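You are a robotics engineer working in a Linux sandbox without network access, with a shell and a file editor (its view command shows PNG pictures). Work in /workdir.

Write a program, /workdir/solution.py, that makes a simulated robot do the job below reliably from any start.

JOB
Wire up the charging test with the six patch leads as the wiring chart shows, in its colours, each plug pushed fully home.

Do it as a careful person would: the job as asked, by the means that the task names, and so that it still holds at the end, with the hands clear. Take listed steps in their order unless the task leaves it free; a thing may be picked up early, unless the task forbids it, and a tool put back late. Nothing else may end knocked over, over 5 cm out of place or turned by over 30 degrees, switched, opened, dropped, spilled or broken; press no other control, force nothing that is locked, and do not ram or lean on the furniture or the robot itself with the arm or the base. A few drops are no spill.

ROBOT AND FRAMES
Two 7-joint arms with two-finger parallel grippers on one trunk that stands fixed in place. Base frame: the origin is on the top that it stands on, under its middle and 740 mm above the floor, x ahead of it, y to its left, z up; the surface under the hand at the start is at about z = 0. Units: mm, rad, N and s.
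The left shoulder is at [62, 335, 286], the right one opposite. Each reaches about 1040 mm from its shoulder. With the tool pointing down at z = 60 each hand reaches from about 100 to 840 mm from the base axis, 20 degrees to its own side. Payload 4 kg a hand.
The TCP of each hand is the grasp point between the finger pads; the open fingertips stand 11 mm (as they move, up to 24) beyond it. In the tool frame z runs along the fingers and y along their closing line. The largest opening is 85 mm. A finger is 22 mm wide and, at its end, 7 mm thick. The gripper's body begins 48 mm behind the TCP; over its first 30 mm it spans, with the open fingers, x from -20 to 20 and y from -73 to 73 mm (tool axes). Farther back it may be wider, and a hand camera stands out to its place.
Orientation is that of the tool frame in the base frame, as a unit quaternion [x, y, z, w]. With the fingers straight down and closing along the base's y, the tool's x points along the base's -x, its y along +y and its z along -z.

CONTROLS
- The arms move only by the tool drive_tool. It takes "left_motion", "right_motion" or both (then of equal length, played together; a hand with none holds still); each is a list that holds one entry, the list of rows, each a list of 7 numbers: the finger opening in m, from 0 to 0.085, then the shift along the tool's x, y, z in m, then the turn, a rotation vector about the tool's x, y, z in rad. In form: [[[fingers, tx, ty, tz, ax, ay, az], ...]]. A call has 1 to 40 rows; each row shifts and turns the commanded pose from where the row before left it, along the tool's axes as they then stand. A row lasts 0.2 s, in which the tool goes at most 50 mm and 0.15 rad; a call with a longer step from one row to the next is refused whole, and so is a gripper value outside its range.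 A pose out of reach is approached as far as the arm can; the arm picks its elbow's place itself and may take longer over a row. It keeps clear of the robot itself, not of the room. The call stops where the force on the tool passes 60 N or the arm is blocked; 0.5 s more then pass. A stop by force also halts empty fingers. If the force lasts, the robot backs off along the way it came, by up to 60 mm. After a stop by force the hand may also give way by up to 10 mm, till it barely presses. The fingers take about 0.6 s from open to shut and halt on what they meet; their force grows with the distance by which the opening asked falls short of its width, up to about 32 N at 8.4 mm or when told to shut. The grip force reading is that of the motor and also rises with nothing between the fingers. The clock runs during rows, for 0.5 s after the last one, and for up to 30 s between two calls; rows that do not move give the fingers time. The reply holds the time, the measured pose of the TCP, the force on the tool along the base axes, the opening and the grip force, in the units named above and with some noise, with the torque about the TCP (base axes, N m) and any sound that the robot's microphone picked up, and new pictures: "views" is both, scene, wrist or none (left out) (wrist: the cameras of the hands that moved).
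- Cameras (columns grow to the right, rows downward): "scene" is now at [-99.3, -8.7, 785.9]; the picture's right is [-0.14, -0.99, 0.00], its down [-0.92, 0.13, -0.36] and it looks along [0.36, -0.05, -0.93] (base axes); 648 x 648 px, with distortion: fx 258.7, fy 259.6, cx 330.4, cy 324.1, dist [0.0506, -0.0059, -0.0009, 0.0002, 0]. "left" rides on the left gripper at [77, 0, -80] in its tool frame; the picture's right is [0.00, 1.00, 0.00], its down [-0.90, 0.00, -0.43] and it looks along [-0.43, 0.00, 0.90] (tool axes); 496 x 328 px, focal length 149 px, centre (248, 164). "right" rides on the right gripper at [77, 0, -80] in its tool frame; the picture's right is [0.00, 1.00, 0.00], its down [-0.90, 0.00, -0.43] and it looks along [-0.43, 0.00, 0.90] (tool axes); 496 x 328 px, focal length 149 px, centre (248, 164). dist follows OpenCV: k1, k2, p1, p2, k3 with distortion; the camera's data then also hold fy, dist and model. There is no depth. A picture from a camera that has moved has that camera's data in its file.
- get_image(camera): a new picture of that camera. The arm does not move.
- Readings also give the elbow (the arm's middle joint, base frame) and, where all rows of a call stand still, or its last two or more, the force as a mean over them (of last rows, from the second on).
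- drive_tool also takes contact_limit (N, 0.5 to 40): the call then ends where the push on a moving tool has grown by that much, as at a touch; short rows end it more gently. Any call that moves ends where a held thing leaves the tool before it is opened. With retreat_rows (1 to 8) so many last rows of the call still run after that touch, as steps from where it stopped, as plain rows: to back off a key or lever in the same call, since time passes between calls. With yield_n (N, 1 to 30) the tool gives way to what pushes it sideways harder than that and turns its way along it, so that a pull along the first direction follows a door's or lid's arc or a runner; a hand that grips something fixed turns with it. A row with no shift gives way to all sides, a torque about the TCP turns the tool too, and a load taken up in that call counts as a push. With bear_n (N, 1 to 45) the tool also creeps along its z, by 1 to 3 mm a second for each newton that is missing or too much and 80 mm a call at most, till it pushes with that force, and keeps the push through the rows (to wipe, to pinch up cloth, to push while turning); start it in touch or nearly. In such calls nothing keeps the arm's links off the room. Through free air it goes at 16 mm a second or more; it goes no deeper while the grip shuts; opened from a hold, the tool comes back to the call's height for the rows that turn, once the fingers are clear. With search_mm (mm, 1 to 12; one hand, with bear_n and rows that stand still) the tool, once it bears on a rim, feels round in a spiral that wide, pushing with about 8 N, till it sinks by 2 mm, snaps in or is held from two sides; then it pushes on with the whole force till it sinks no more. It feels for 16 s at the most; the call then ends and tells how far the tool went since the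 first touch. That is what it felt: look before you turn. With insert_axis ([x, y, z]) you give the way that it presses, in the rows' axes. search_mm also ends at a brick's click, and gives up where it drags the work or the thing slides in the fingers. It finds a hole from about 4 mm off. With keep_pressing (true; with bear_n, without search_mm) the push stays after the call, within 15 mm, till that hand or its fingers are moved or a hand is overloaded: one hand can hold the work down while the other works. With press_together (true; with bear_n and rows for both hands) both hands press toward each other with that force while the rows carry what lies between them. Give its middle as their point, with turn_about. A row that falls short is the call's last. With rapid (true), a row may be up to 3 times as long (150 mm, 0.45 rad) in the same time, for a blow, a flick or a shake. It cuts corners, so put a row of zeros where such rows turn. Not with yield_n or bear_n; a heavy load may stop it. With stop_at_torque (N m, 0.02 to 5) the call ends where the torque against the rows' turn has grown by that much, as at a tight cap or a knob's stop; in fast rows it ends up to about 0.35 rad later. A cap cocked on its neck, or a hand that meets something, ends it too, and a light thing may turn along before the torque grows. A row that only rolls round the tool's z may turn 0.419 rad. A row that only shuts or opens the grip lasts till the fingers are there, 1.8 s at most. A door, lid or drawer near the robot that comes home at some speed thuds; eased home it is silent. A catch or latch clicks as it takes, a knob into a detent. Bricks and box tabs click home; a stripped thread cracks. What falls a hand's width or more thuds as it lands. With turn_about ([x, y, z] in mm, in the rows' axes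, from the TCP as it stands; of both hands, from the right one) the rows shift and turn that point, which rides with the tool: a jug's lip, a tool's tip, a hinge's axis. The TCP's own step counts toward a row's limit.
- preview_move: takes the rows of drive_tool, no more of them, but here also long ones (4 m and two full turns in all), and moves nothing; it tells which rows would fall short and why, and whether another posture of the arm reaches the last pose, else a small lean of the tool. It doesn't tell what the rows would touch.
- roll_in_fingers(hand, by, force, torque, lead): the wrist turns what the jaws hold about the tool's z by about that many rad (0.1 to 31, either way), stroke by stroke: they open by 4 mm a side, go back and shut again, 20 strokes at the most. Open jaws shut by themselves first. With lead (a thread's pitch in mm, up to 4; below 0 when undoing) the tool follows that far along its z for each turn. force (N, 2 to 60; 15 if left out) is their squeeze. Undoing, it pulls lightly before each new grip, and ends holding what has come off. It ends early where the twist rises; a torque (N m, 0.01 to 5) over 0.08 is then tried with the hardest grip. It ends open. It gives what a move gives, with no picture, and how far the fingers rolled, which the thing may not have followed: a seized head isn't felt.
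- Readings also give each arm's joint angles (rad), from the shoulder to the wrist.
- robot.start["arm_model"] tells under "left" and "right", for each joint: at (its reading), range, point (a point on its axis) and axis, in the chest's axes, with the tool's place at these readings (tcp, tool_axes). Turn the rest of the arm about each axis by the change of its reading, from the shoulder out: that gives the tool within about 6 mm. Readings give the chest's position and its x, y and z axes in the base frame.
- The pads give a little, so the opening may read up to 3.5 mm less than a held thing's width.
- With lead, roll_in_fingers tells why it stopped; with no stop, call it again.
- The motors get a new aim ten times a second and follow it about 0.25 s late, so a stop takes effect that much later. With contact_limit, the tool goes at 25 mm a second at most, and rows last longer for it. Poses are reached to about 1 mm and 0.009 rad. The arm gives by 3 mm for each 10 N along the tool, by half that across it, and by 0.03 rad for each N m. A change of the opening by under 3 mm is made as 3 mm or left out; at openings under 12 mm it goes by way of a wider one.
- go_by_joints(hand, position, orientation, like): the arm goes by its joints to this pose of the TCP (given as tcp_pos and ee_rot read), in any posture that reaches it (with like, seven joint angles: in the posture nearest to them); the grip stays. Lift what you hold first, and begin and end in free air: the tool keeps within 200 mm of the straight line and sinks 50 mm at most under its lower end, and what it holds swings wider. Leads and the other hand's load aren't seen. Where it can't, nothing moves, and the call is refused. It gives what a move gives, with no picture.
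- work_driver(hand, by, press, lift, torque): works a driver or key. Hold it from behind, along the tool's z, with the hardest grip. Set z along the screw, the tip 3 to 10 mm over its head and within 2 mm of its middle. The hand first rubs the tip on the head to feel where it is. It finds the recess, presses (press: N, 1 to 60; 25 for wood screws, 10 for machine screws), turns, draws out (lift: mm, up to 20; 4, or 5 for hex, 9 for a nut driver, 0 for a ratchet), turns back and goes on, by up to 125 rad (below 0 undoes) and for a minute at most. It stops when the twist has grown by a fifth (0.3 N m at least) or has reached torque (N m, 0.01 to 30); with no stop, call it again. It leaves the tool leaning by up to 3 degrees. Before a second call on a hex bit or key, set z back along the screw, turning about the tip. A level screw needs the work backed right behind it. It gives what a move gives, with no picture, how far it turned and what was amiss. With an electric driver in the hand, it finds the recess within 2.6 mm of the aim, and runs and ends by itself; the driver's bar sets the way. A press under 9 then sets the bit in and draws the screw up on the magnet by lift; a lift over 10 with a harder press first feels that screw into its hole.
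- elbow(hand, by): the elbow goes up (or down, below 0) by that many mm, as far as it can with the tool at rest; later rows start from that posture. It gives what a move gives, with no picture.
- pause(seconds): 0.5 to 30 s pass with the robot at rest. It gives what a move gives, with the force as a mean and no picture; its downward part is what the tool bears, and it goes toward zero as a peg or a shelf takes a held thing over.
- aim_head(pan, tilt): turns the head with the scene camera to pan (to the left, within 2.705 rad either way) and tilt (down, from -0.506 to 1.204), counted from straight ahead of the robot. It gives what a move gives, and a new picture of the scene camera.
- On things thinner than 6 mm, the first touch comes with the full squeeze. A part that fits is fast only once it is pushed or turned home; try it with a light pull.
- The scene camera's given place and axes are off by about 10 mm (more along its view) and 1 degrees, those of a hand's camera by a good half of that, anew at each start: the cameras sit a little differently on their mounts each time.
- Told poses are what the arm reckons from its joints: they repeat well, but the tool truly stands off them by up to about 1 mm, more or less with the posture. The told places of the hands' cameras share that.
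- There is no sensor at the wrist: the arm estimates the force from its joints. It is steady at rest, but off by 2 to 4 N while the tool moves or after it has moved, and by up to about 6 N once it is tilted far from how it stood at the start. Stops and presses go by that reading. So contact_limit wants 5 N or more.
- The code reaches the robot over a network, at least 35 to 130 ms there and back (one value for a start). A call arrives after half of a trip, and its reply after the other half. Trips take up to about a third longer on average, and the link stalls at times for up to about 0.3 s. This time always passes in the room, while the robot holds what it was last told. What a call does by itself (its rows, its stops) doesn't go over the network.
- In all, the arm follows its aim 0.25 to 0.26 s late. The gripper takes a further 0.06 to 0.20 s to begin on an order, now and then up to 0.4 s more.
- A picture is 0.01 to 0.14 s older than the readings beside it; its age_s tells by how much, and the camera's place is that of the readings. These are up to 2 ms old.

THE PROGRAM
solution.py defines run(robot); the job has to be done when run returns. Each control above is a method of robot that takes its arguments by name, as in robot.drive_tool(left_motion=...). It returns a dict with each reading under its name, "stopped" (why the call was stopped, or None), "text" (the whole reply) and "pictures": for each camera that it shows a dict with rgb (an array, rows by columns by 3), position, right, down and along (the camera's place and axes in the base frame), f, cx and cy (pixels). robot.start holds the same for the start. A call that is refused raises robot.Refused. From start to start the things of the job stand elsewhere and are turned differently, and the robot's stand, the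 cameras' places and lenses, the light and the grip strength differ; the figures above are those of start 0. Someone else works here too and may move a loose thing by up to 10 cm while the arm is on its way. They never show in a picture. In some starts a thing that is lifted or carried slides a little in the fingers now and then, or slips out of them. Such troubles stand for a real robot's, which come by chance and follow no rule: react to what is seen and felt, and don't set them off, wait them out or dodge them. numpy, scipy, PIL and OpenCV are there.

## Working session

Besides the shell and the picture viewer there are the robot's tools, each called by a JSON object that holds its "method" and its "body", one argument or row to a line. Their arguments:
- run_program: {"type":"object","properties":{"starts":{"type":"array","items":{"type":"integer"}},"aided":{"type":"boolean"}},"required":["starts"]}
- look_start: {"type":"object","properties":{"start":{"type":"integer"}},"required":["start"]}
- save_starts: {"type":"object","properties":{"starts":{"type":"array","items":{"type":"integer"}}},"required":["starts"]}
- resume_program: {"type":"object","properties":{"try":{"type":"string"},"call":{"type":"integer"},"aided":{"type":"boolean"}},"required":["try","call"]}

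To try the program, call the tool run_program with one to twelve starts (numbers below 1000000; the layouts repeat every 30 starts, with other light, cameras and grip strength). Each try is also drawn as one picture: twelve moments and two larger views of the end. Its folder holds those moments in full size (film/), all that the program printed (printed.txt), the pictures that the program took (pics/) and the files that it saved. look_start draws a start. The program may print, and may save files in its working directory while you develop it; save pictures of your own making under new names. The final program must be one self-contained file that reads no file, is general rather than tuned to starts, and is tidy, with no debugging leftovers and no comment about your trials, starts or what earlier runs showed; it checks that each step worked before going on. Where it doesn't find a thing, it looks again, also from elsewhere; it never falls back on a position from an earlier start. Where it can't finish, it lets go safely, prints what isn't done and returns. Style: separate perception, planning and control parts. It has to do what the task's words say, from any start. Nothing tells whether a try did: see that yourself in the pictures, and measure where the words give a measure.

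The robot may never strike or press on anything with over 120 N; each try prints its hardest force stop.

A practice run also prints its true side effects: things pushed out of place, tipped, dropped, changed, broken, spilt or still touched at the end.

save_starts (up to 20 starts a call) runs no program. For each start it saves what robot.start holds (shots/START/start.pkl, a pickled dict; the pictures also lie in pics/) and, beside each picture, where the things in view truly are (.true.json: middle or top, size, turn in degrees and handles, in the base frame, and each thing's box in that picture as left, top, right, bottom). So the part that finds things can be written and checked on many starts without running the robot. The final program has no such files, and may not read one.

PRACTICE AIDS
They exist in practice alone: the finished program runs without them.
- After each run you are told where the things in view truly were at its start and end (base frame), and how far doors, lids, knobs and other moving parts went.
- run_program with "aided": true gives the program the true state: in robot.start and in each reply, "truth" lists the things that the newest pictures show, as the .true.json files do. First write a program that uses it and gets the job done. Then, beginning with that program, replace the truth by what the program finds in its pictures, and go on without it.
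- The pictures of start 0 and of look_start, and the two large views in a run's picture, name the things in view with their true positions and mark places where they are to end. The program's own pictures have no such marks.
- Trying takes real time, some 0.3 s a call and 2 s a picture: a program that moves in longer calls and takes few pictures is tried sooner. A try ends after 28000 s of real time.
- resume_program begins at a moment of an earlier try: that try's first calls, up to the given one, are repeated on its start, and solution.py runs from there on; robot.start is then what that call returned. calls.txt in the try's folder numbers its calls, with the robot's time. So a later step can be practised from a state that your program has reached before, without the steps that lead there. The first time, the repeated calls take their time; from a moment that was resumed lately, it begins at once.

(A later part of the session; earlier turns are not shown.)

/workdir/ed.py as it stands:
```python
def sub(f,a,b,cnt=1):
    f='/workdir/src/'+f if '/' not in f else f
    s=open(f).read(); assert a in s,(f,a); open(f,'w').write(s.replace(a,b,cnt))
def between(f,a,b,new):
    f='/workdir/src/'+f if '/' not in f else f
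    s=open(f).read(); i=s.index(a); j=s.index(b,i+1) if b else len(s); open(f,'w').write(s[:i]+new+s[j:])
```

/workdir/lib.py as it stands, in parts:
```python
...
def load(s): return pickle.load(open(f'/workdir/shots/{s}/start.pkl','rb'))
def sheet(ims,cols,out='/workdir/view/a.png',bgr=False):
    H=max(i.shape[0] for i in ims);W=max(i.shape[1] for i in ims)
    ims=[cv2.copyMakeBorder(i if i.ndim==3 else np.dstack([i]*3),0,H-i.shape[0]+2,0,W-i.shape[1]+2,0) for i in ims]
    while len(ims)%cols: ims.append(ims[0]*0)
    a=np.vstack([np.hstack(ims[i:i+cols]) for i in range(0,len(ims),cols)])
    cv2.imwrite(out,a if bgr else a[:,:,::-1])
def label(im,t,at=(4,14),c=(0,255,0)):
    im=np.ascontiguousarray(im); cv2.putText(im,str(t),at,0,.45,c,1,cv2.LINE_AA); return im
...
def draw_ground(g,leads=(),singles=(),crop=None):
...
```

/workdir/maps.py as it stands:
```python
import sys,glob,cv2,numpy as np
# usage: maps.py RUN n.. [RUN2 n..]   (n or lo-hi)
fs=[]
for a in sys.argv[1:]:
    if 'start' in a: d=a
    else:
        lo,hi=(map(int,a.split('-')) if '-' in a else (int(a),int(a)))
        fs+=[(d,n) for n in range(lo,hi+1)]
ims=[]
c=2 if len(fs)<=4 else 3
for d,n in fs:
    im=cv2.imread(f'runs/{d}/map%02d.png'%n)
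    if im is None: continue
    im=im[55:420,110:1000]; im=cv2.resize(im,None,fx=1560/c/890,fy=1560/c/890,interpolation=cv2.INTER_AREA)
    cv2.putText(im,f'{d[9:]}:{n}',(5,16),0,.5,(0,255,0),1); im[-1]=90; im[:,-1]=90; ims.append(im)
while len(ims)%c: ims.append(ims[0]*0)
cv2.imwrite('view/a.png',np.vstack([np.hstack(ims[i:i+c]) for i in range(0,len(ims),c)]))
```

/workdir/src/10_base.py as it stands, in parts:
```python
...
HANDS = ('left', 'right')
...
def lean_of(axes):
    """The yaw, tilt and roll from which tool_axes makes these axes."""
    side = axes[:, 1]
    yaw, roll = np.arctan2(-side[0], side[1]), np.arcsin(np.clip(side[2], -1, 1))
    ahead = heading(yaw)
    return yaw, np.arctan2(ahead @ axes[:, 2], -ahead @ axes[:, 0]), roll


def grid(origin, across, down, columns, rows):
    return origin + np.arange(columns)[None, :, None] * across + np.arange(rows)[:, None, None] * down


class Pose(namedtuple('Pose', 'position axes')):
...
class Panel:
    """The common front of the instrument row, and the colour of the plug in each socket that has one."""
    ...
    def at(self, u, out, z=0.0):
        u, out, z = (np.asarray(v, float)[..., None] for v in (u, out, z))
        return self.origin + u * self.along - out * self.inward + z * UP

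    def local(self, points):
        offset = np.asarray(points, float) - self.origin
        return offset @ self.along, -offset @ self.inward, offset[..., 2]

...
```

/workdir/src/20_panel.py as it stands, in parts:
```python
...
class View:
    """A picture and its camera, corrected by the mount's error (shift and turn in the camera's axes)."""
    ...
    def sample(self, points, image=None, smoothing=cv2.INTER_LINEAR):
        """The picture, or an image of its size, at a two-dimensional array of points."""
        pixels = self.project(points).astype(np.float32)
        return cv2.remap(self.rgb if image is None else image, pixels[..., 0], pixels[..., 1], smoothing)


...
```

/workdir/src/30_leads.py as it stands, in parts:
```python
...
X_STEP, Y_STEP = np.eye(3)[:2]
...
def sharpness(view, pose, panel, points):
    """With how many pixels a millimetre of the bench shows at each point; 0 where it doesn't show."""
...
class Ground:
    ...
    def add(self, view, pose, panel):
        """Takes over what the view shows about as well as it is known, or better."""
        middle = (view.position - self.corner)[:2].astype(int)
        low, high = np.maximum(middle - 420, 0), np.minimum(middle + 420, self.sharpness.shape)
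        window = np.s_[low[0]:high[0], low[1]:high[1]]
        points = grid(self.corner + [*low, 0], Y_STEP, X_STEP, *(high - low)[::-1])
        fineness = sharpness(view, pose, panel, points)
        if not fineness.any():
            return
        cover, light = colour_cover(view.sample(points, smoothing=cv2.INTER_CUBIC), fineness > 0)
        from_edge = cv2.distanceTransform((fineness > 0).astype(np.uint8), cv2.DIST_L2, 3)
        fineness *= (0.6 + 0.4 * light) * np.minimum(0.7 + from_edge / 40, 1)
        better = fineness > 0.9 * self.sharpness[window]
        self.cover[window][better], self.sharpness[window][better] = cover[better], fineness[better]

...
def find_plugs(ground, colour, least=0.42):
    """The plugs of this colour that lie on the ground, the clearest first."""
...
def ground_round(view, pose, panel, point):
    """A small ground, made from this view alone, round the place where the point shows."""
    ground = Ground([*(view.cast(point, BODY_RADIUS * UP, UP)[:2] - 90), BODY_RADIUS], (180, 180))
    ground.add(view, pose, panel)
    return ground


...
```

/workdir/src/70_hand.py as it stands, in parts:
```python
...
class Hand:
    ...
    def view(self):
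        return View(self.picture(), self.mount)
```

View /workdir/view/a.png

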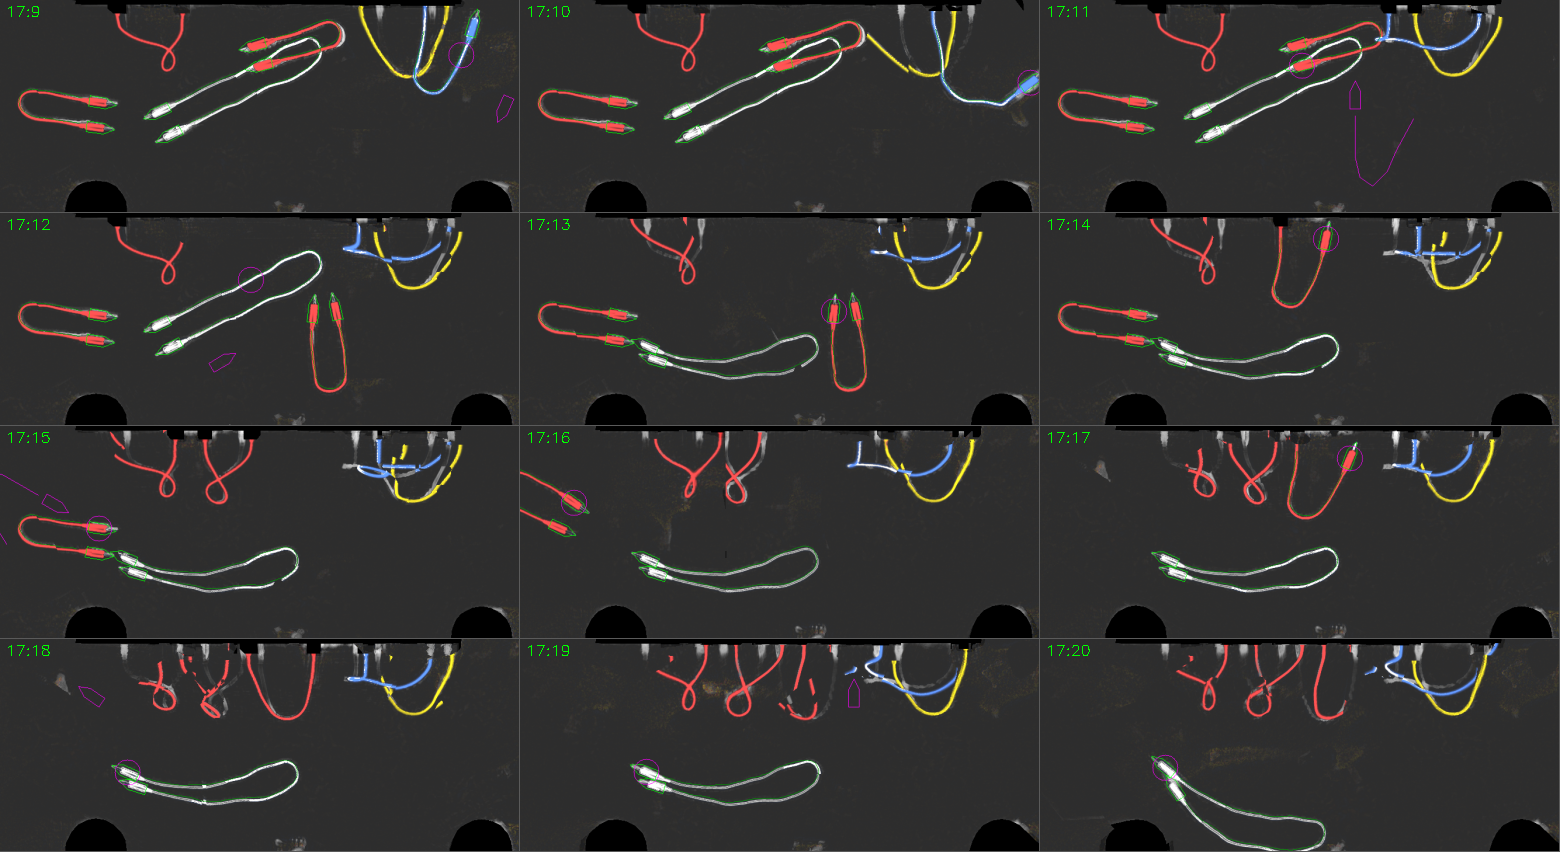

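```bash
cd /workdir && python3 maps.py 020_start17 21-21 020_start17 28-30 020_start17 35-42; cat pics.py | head -20; grep -n -A12 'PLAN 18 ' runs/020_start17/notes.txt | cut -c1-120 | head -8
```

```text
from lib import *
d=sys.argv[1]; L=pickle.load(open(f'runs/{d}/log.pkl','rb'))
P=[(n,h,p['rgb']) for n,k,a,hh,r in L['log'] for h,p in r.get('pictures',{}).items()]
ims=[]
for x in sys.argv[2:]:
    lo,hi=(map(int,x.split('-')) if '-' in x else (int(x),int(x)))
    ims+=[label((255*(im/255.)**0.8).astype('u1'),f'{n} {h}') for n,h,im in P if lo<=n<=hi]
sheet(ims,3,'/workdir/view/b.png')
95:[495 1302] PLAN 18 0.8s 12 Lay 5.6 black(39,225,66) right/0/36/0 -> black(-20,95,55) s0
96-[500 1318] TROUBLE the black lead does not lie as was thought
97-[524 1379] PLAN 19 0.9s 12 Lay 9.9 black(37,223,68) right/0/0/-35 -> black(392,95,-0) s0
98-[535 1406] TROUBLE the right hand does not hold the black lead (opening 15.6 mm)
99-[541 1416] PLAN 20 0.9s 12 Insert 5.4 black(35,216,50) right/0/22/0 -> charger - s0
100-[553 1448] TROUBLE the right hand does not hold the black lead (opening 16.0 mm)
101-[570 1481] PLAN 21 0.9s 12 Lay 11.8 black(89,271,-134) right/0/24/0 -> black(-0,75,-0) s0
102-[572 1485] TROUBLE the black lead does not lie as was thought
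```

View /workdir/view/a.png

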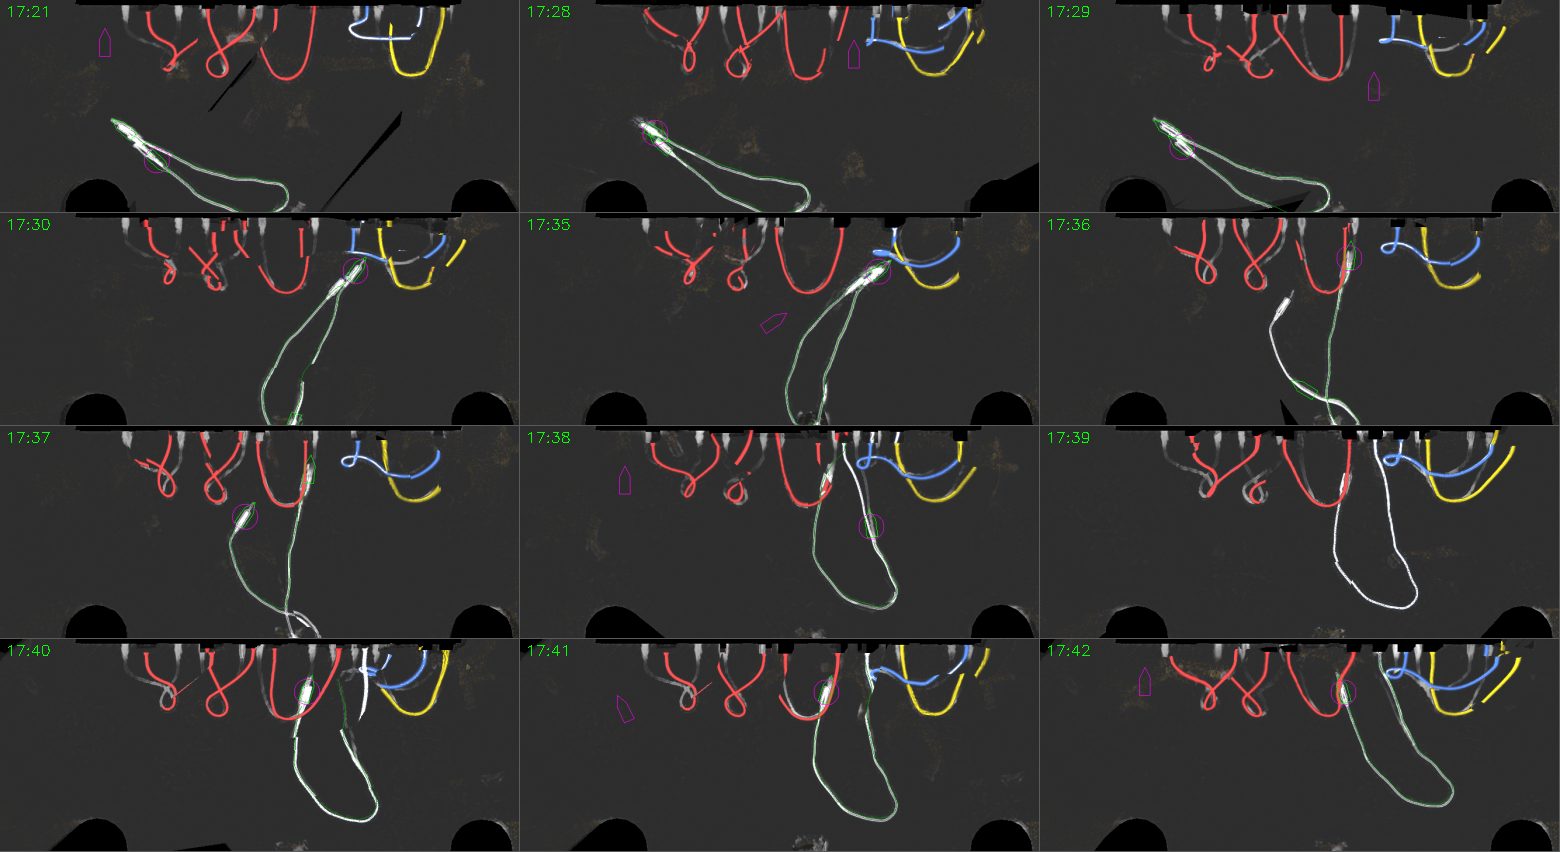

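```bash
cd /workdir && python3 maps.py 020_start4 15-20 020_start27 14-16; python3 - <<'EOF'
from lib import *
D=pickle.load(open('runs/020_start4/log.pkl','rb'))
for n,k,a,h,r in D['log']:
    if a.get('contact_limit')==6 and 440<n<560: print(n,h,np.array(r[h[0]+'_tcp_pos']),r[h[0]+'_ft_force'],r[h[0]+'_wrist_torque'],np.degrees(lean_of(Rotation.from_quat(r[h[0]+'_ee_rot']).as_matrix())))
EOF
grep -v -e probe -e '   face' -e '   held' -e '  short' -e push runs/020_start27/notes.txt | cut -c1-130 | tail -22;  grep -v -e probe -e '   face' -e '   held' -e '  short' -e push runs/020_start29/notes.txt | cut -c1-130 | grep -B3 -A2 TROUBLE
```

```text
449 ['left'] [168.5  21.3  30.7] [-1.7, -0.2, 1.1] [0.05, -0.18, 0.17] [74.46 24.05 -0.01]
451 ['left'] [168.4  21.5  30.5] [-1.4, 0.0, -0.1] [0.09, -0.12, 0.19] [74.37 23.91 -0.02]
469 ['left'] [166.4  17.6  30.6] [-0.8, 1.1, 1.1] [-0.01, -0.14, 0.22] [73.95 22.05  0.14]
471 ['left'] [166.7  17.1  30.4] [0.2, 0.4, -0.3] [0.01, 0.16, 0.19] [73.95 22.05  0.14]
491 ['left'] [166.9  17.4  30.4] [-1.7, 0.7, 1.3] [-0.22, -0.25, 0.26] [74.35 22.14 -0.  ]
493 ['left'] [166.7  17.2  30.2] [-0.7, 0.5, -0.5] [-0.04, 0.05, 0.25] [74.35 22.14 -0.  ]
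516 ['right'] [140.8  25.1  29.5] [-1.4, -0.1, 2.6] [0.1, -0.07, 0.15] [-99.62  36.14  -0.19]
518 ['right'] [140.7  24.7  29.5] [-1.1, 0.6, 1.3] [-0.07, -0.02, 0.06] [-99.59  36.06  -0.12]
540 ['right'] [139.9  22.8  29.9] [-2.1, -0.4, 1.7] [0.1, -0.17, -0.02] [-99.02  24.06   0.1 ]
542 ['right'] [139.   22.6  29.3] [-1.2, -1.0, 0.2] [0.25, -0.1, 0.14] [-99.04  23.99   0.01]
[149 358] PLAN 5 0.8s 12 Lay 7.4 yellow(490,104,52) left/0/0/0 -> yellow(360,165,90) s1
[172 433] PLAN 6 0.0s 12 Insert 3.2 yellow(355,126,100) left/0/22/0 -> bank S+ s-1
[198 497] PLAN 7 0.0s 12 Insert 0.0 yellow(378,58,16) left/0/22/0 -> voltmeter V s0
[227 567] PLAN 8 4.6s 12 Lay 23.2 black~(378,264,-71) left/1/24/0 -> black~(265,284,-71) s0
[258 626] TROUBLE the left hand has no way to [105. 226. 233.]
[260 631] PLAN 9 1.6s 12 Lay 21.1 black~(344,279,85) left/0/0/0 -> black~(231,259,85) s0
[281 671] PLAN 10 4.2s 12 Lay 22.1 blue(427,302,-170) left/1/-24/0 -> blue(640,130,-60) s1
[301 740] PLAN 11 0.2s 12 Insert 5.0 blue(642,127,-64) left/0/22/0 -> voltmeter COM s1
[330 814] PLAN 12 0.0s 12 Insert 2.1 blue(646,64,-34) left/0/22/0 -> bank S- s0
[334 818] TROUBLE the left hand has no way to [ 341. -422.   71.]
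[345 851] PLAN 13 0.1s 12 Lay 6.2 blue(646,63,-34) left/1/-36/0 -> blue(428,75,-0) s0
[368 913] PLAN 14 0.0s 12 Insert 0.7 blue(443,75,30) left/0/22/0 -> bank S- s0
[408 976] PLAN 15 1.5s 12 Lay 7.7 red(57,240,-58) right/0/0/0 -> red(-4,100,-30) s1
[431 1048] PLAN 16 0.0s 12 Insert 4.6 red(-7,99,-34) right/0/22/0 -> ammeter COM s1
[465 1134] PLAN 17 0.0s 12 Insert 0.5 red(354,51,-24) left/0/22/0 -> bank + s0
[491 1199] PLAN 18 0.3s 12 Insert 0.6 black(170,208,-68) right/0/22/0 -> charger - s0
[500 1227] TROUBLE the black lead does not lie as was thought
[503 1231] PLAN 19 0.2s 12 Insert 1.8 black(47,312,100) left/0/22/0 -> bank - s0
[530 1307] PLAN 20 0.5s 12 Lay 6.4 black(158,209,82) right/1/0/35 -> black(-0,120,-0) s0
[558 1374] PLAN 21 0.0s 12 Insert 0.1 black(1,125,52) right/0/22/0 -> charger - s0
[596 1461] LOOSE {}
[598 1468] END 12
[145 381] PLAN 5 0.0s 12 Insert 0.5 red(38,78,26) right/0/22/0 -> charger + s0
[186 445] PLAN 6 2.9s 12 Lay 25.4 blue(663,81,122) right/0/0/0 -> blue(-116,70,-150) s1
[213 547] PLAN 7 2.2s 12 Lay 10.5 yellow(537,132,90) left/0/-24/0 -> yellow(416,130,60) s1
[216 562] TROUBLE the left hand has no way to [ 237. -303.   90.]
[236 620] PLAN 8 0.5s 12 Insert 8.2 yellow(413,129,58) left/0/22/0 -> bank S+ s1
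[243 628] TROUBLE the left hand did not get to [ 231. -261.   42.]: None
[250 638] PLAN 9 1.0s 12 Lay 9.7 yellow(436,88,68) left/0/12/0 -> yellow(500,165,-120) s-1
[270 704] PLAN 10 0.0s 12 Insert 3.4 yellow(503,169,-116) left/0/22/0 -> bank S+ s-1
```

View /workdir/view/a.png

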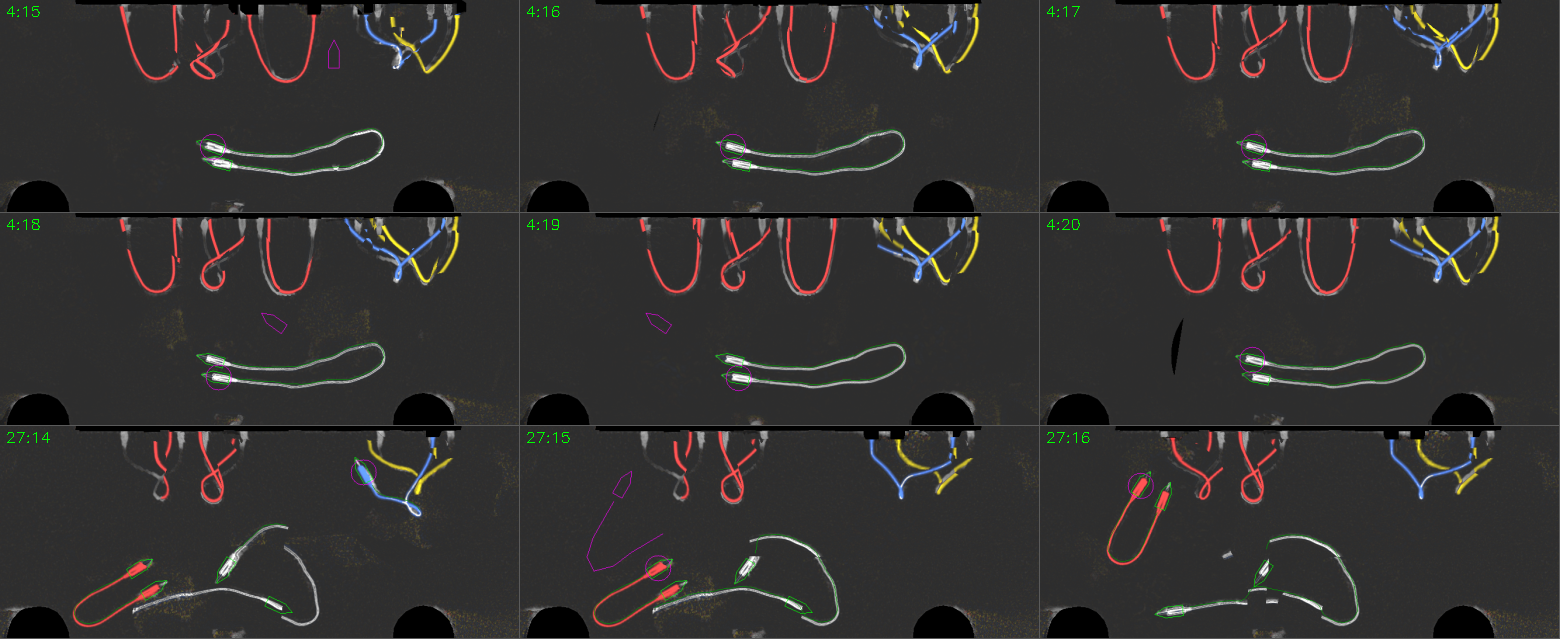

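```bash
cd /workdir && python3 - <<'EOF'
from lib import *
from replan import restore
D=pickle.load(open('runs/020_start4/log.pkl','rb'))
for n,k,a,h,r in D['log']:
    if a.get('contact_limit')==6 and 440<n<570: print(n,h,np.array(r[h[0]+'_tcp_pos']),r[h[0]+'_gripper_width'])
EOF
cat replan.py | head -30; python3 pics.py 020_start4 441-446 452-455
```

```text
449 ['left'] [168.5  21.3  30.7] 25.5
451 ['left'] [168.4  21.5  30.5] 25.5
469 ['left'] [166.4  17.6  30.6] 25.5
471 ['left'] [166.7  17.1  30.4] 25.5
491 ['left'] [166.9  17.4  30.4] 25.5
493 ['left'] [166.7  17.2  30.2] 25.5
516 ['right'] [140.8  25.1  29.5] 25.5
518 ['right'] [140.7  24.7  29.5] 25.5
540 ['right'] [139.9  22.8  29.9] 25.5
542 ['right'] [139.   22.6  29.3] 25.5
563 ['left'] [168.3  17.   28.9] 25.5
565 ['left'] [166.5  18.3  26.4] 25.5
from lib import *
import gzip
exec(open('/workdir/dev/hooks.py').read().split('_steps=Planner')[0])
def restore(d,n):
    x=pickle.load(gzip.open(f'/workdir/runs/{d}/plan%02d.pkl.gz'%n))
    g=Ground(x[0],x[2].shape); g.cover=x[1].astype('f4')/255; g.sharpness=x[2].astype('f4')/200
    b=Bench.__new__(Bench); b.ground=g; b.panel=Panel(*x[3]); b.panel.plugged=x[4]
    return b,[(c,Grasp(*t)) for c,t in x[5] if t and len(t)==5],x[6],Counter(x[7] if len(x)>7 else {})
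if __name__=='__main__':
    ims=[]
    for a in sys.argv[1:]:
        d,n=a.split(':'); b,sb,w,lays=restore(d,int(n)); t=time.time(); leads,ok=b.leads(); t1=time.time()
        s=Planner(Layout(b.ground,b.panel,leads,sb,w),lays).next_step()
        print(a,ok,'%.1f+%.1fs'%(t1-t,time.time()-t1),_st(s,b.panel))
        ims.append(label(_draw(b.ground,leads,s)[50:480,90:1000],a))
    sheet([cv2.resize(i,None,fx=.85,fy=.85,interpolation=cv2.INTER_AREA) for i in ims],2,bgr=True)
```

View /workdir/view/b.png

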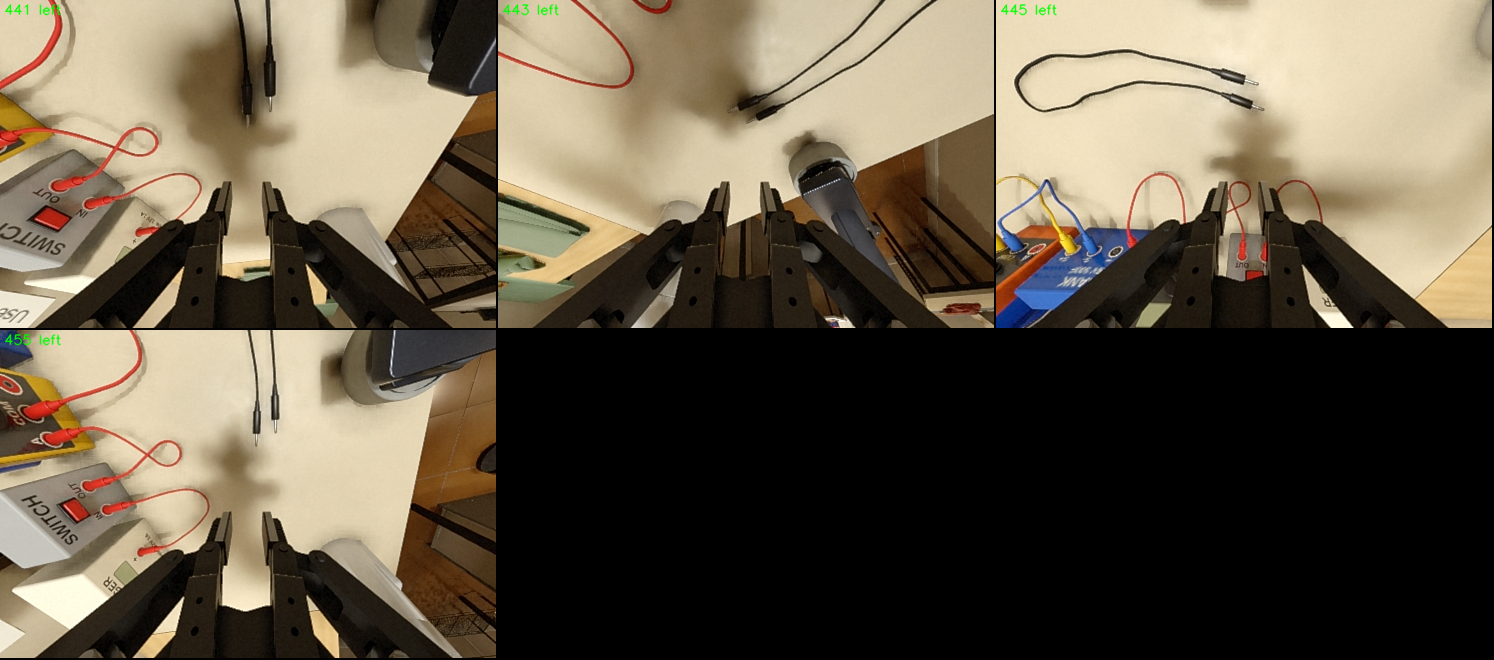

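```bash
cd /workdir && python3 - <<'EOF'
from lib import *
D=pickle.load(open('runs/020_start17/log.pkl','rb'));p=Panel(*D['panel'])
for n,k,a,h,r in D['log']:
    if 1012<n<1032 and h: print(n,h,np.round(p.local(r[h[0]+'_tcp_pos'])),r[h[0]+'_ft_force'],r[h[0]+'_gripper_width'],np.degrees(lean_of(Rotation.from_quat(r[h[0]+'_ee_rot']).as_matrix())).round(),a.get('contact_limit'),(r['stopped'] or '')[30:60])
EOF
python3 pics.py 020_start17 1007-1030
```

```text
1013 ['right'] [331.  92.  42.] [-0.5, -0.5, 0.9] 25.6 [-15.  22.  -0.] None 
1014 ['right'] [331.  92.  26.] [-0.4, -0.7, 1.2] 25.6 [-15.  22.  -0.] 6 : the force on the tool change
1015 ['right'] [331.  92.  27.] [-0.7, -1.3, 2.1] 12.0 [-15.  22.  -0.] None 
1017 ['right'] [249.  88.  86.] [1.1, -4.6, -1.7] 12.0 [-12.  22.  -1.] 12.0 : the force on the tool change
1018 ['right'] [329.  92.  43.] [-1.7, 1.2, 0.9] 12.0 [-15.  22.   0.] 24.0 
1019 ['right'] [329.  92.  43.] [-1.8, 1.2, 0.9] 12.0 [-15.  21.   0.] 12.0 
1020 ['right'] [329.  92.  27.] [-1.2, 0.9, 1.1] 12.0 [-15.  22.   0.] 6 : the force on the tool change
1021 ['right'] [328.  92.  28.] [-0.8, 0.6, 0.3] 12.0 [-15.  21.   0.] None 
1022 ['right'] [328.  92.  28.] [-0.8, 0.5, 0.3] 25.6 [-15.  21.   0.] None 
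1023 ['right'] [329.  94.  72.] [-0.4, 0.7, -0.6] 25.6 [-15.  21.   0.] 12.0 
1024 ['right'] [330.  94. 119.] [0.5, 1.0, -2.0] 25.6 [-15.  21.   0.] 25 
1026 ['right'] [349.  52. 148.] [2.3, 3.5, -26.7] 26.0 [-15.   0.  -1.] None 
1027 ['right'] [349.  51. 152.] [3.2, 4.3, -41.9] 26.0 [-15.  -0.  -1.] None 
1028 ['right'] [348.  50. 155.] [4.4, 5.3, -54.6] 26.0 [-15.   0.  -1.] None 
1029 ['right'] [348.  50. 155.] [4.4, 5.2, -54.4] 26.0 [-15.   0.  -1.] 25 
1031 ['right'] [349.  51. 149.] [0.7, 4.2, -21.6] 26.0 [-15.   0.  -2.] None  the force on the tool passed 
```

View /workdir/view/b.png

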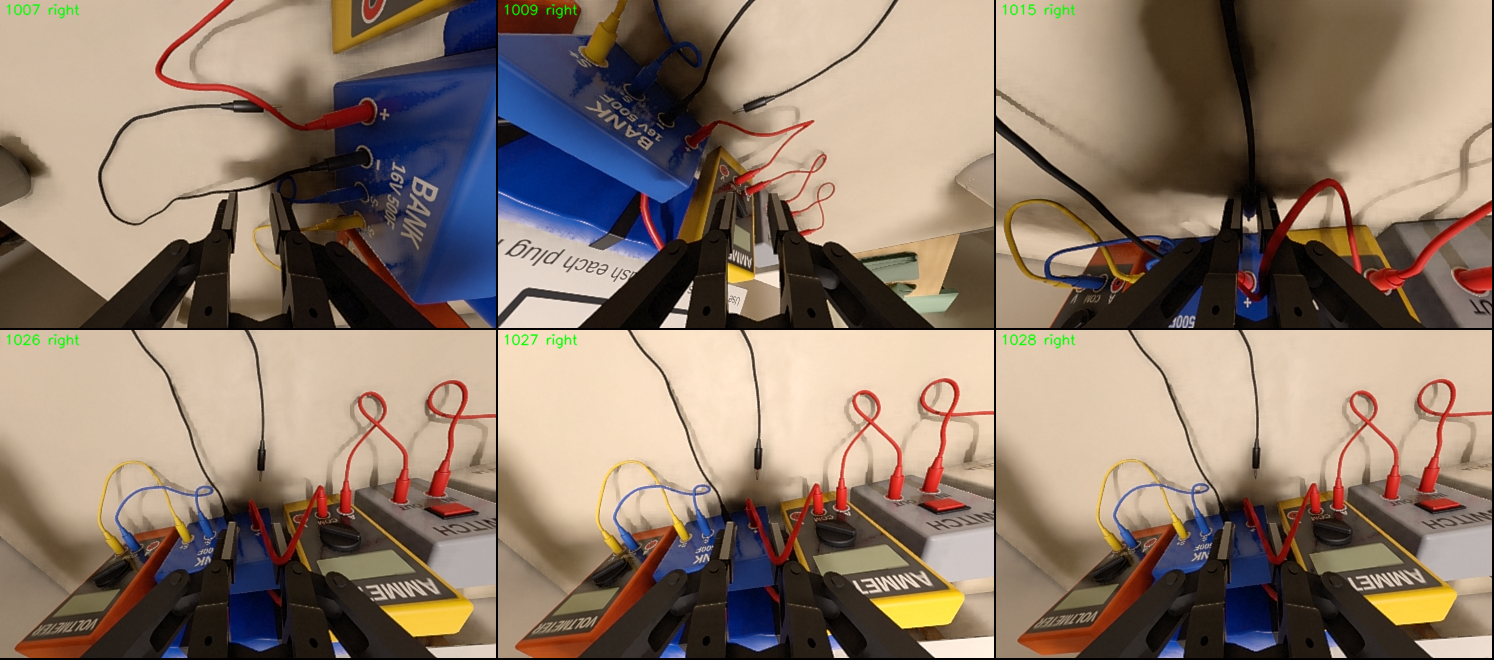

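```bash
cd /workdir && cat > close.py <<'EOF'
from lib import *
# close.py RUN u out colour lo-hi ...
run=sys.argv[1];ims=[]
D=pickle.load(open(f'runs/{run}/log.pkl','rb'));panel=Panel(*D['panel'])
c=panel.at(float(sys.argv[2]),float(sys.argv[3]),6);colour=sys.argv[4]
for x in sys.argv[5:]:
  lo,hi=map(int,x.split('-'))
  for n,k,a,h,r in D['log']:
    if not lo<=n<=hi: continue
    for name,p in r.get('pictures',{}).items():
        if name not in HANDS or f'{name}_tcp_pos' not in r: continue
        v=View(p,D['mounts'][name]);pose=Pose(np.array(r[f'{name}_tcp_pos']),Rotation.from_quat(r[f'{name}_ee_rot']).as_matrix())
        g=ground_round(v,pose,panel,c)
        if g.sharpness[90,90]<0.3: continue
        raw=v.sample(grid(g.corner,Y_STEP,X_STEP,180,180),smoothing=cv2.INTER_CUBIC)[::-1,::-1]
        ps=find_plugs(g,colour)
        im=draw_ground(g,(),ps)
        ims.append(label(cv2.resize(np.vstack([raw[20:160],im[20:160]]),None,fx=1.4,fy=1.4,interpolation=cv2.INTER_CUBIC),'%d %.2f'%(n,g.sharpness[90,90])))
        print(n,[(np.round(panel.local(q.centre)[:2]).tolist(),round(np.degrees(q.yaw)),round(float(q.score),2)) for q in ps])
sheet(ims[:12],6,'/workdir/view/b.png')
EOF
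python3 close.py 020_start17 45 230 black 490-500 519-530 554-572 598-603
```

```text
500 [([52.0, 247.0], 72, 0.67)]Traceback (most recent call last):
  File "/workdir/close.py", line 13, in <module>
    g=ground_round(v,pose,panel,c)
  File "/workdir/src/30_leads.py", line 348, in ground_round
    ground.add(view, pose, panel)
    ~~~~~~~~~~^^^^^^^^^^^^^^^^^^^
  File "/workdir/src/30_leads.py", line 140, in add
    fineness = sharpness(view, pose, panel, points)
  File "/workdir/src/30_leads.py", line 73, in sharpness
    shows = (view.sample(points, in_picture, cv2.INTER_NEAREST) > 0) & (depth > 20)
             ~~~~~~~~~~~^^^^^^^^^^^^^^^^^^^^^^^^^^^^^^^^^^^^^^^
  File "/workdir/src/20_panel.py", line 39, in sample
    return cv2.remap(self.rgb if image is None else image, pixels[..., 0], pixels[..., 1], smoothing)
           ~~~~~~~~~^^^^^^^^^^^^^^^^^^^^^^^^^^^^^^^^^^^^^^^^^^^^^^^^^^^^^^^^^^^^^^^^^^^^^^^^^^^^^^^^^
cv2.error: OpenCV(4.12.0) /io/opencv/modules/imgproc/src/imgwarp.cpp:1703: error: (-215:Assertion failed) !_map1.empty() in function 'remap'
```

View /workdir/view/b.png

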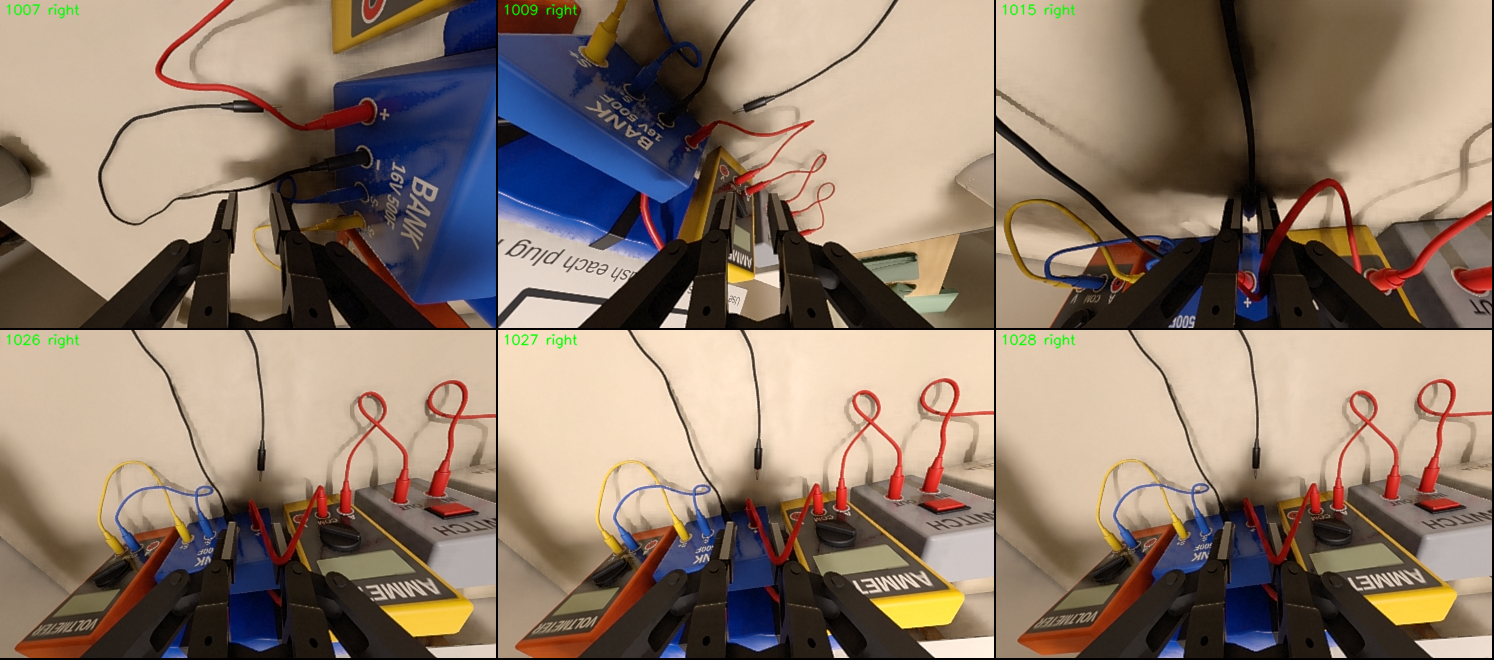

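```bash
cd /workdir && python3 - <<'EOF'
from ed import *
sub('30_leads.py','''        middle = (view.position - self.corner)[:2].astype(int)
''','''        middle = np.clip((view.position - self.corner)[:2].astype(int), 0, self.sharpness.shape)
''')
EOF
python3 close.py 020_start17 45 230 black 490-500 519-530 554-572 598-603
```

```text
500 [([52.0, 247.0], 72, 0.67)]
529 [([53.0, 247.0], 72, 0.96), ([38.0, 224.0], 68, 0.83)]
557 [([55.0, 231.0], -124, 0.67)]
565 [([36.0, 218.0], 50, 0.73), ([89.0, 270.0], -134, 0.52)]
572 [([34.0, 216.0], 56, 0.87), ([63.0, 249.0], 48, 0.67)]
599 [([36.0, 216.0], 58, 0.77)]
601 [([63.0, 247.0], 50, 0.73), ([37.0, 216.0], 56, 0.67)]
603 [([67.0, 248.0], -142, 0.71)]
```

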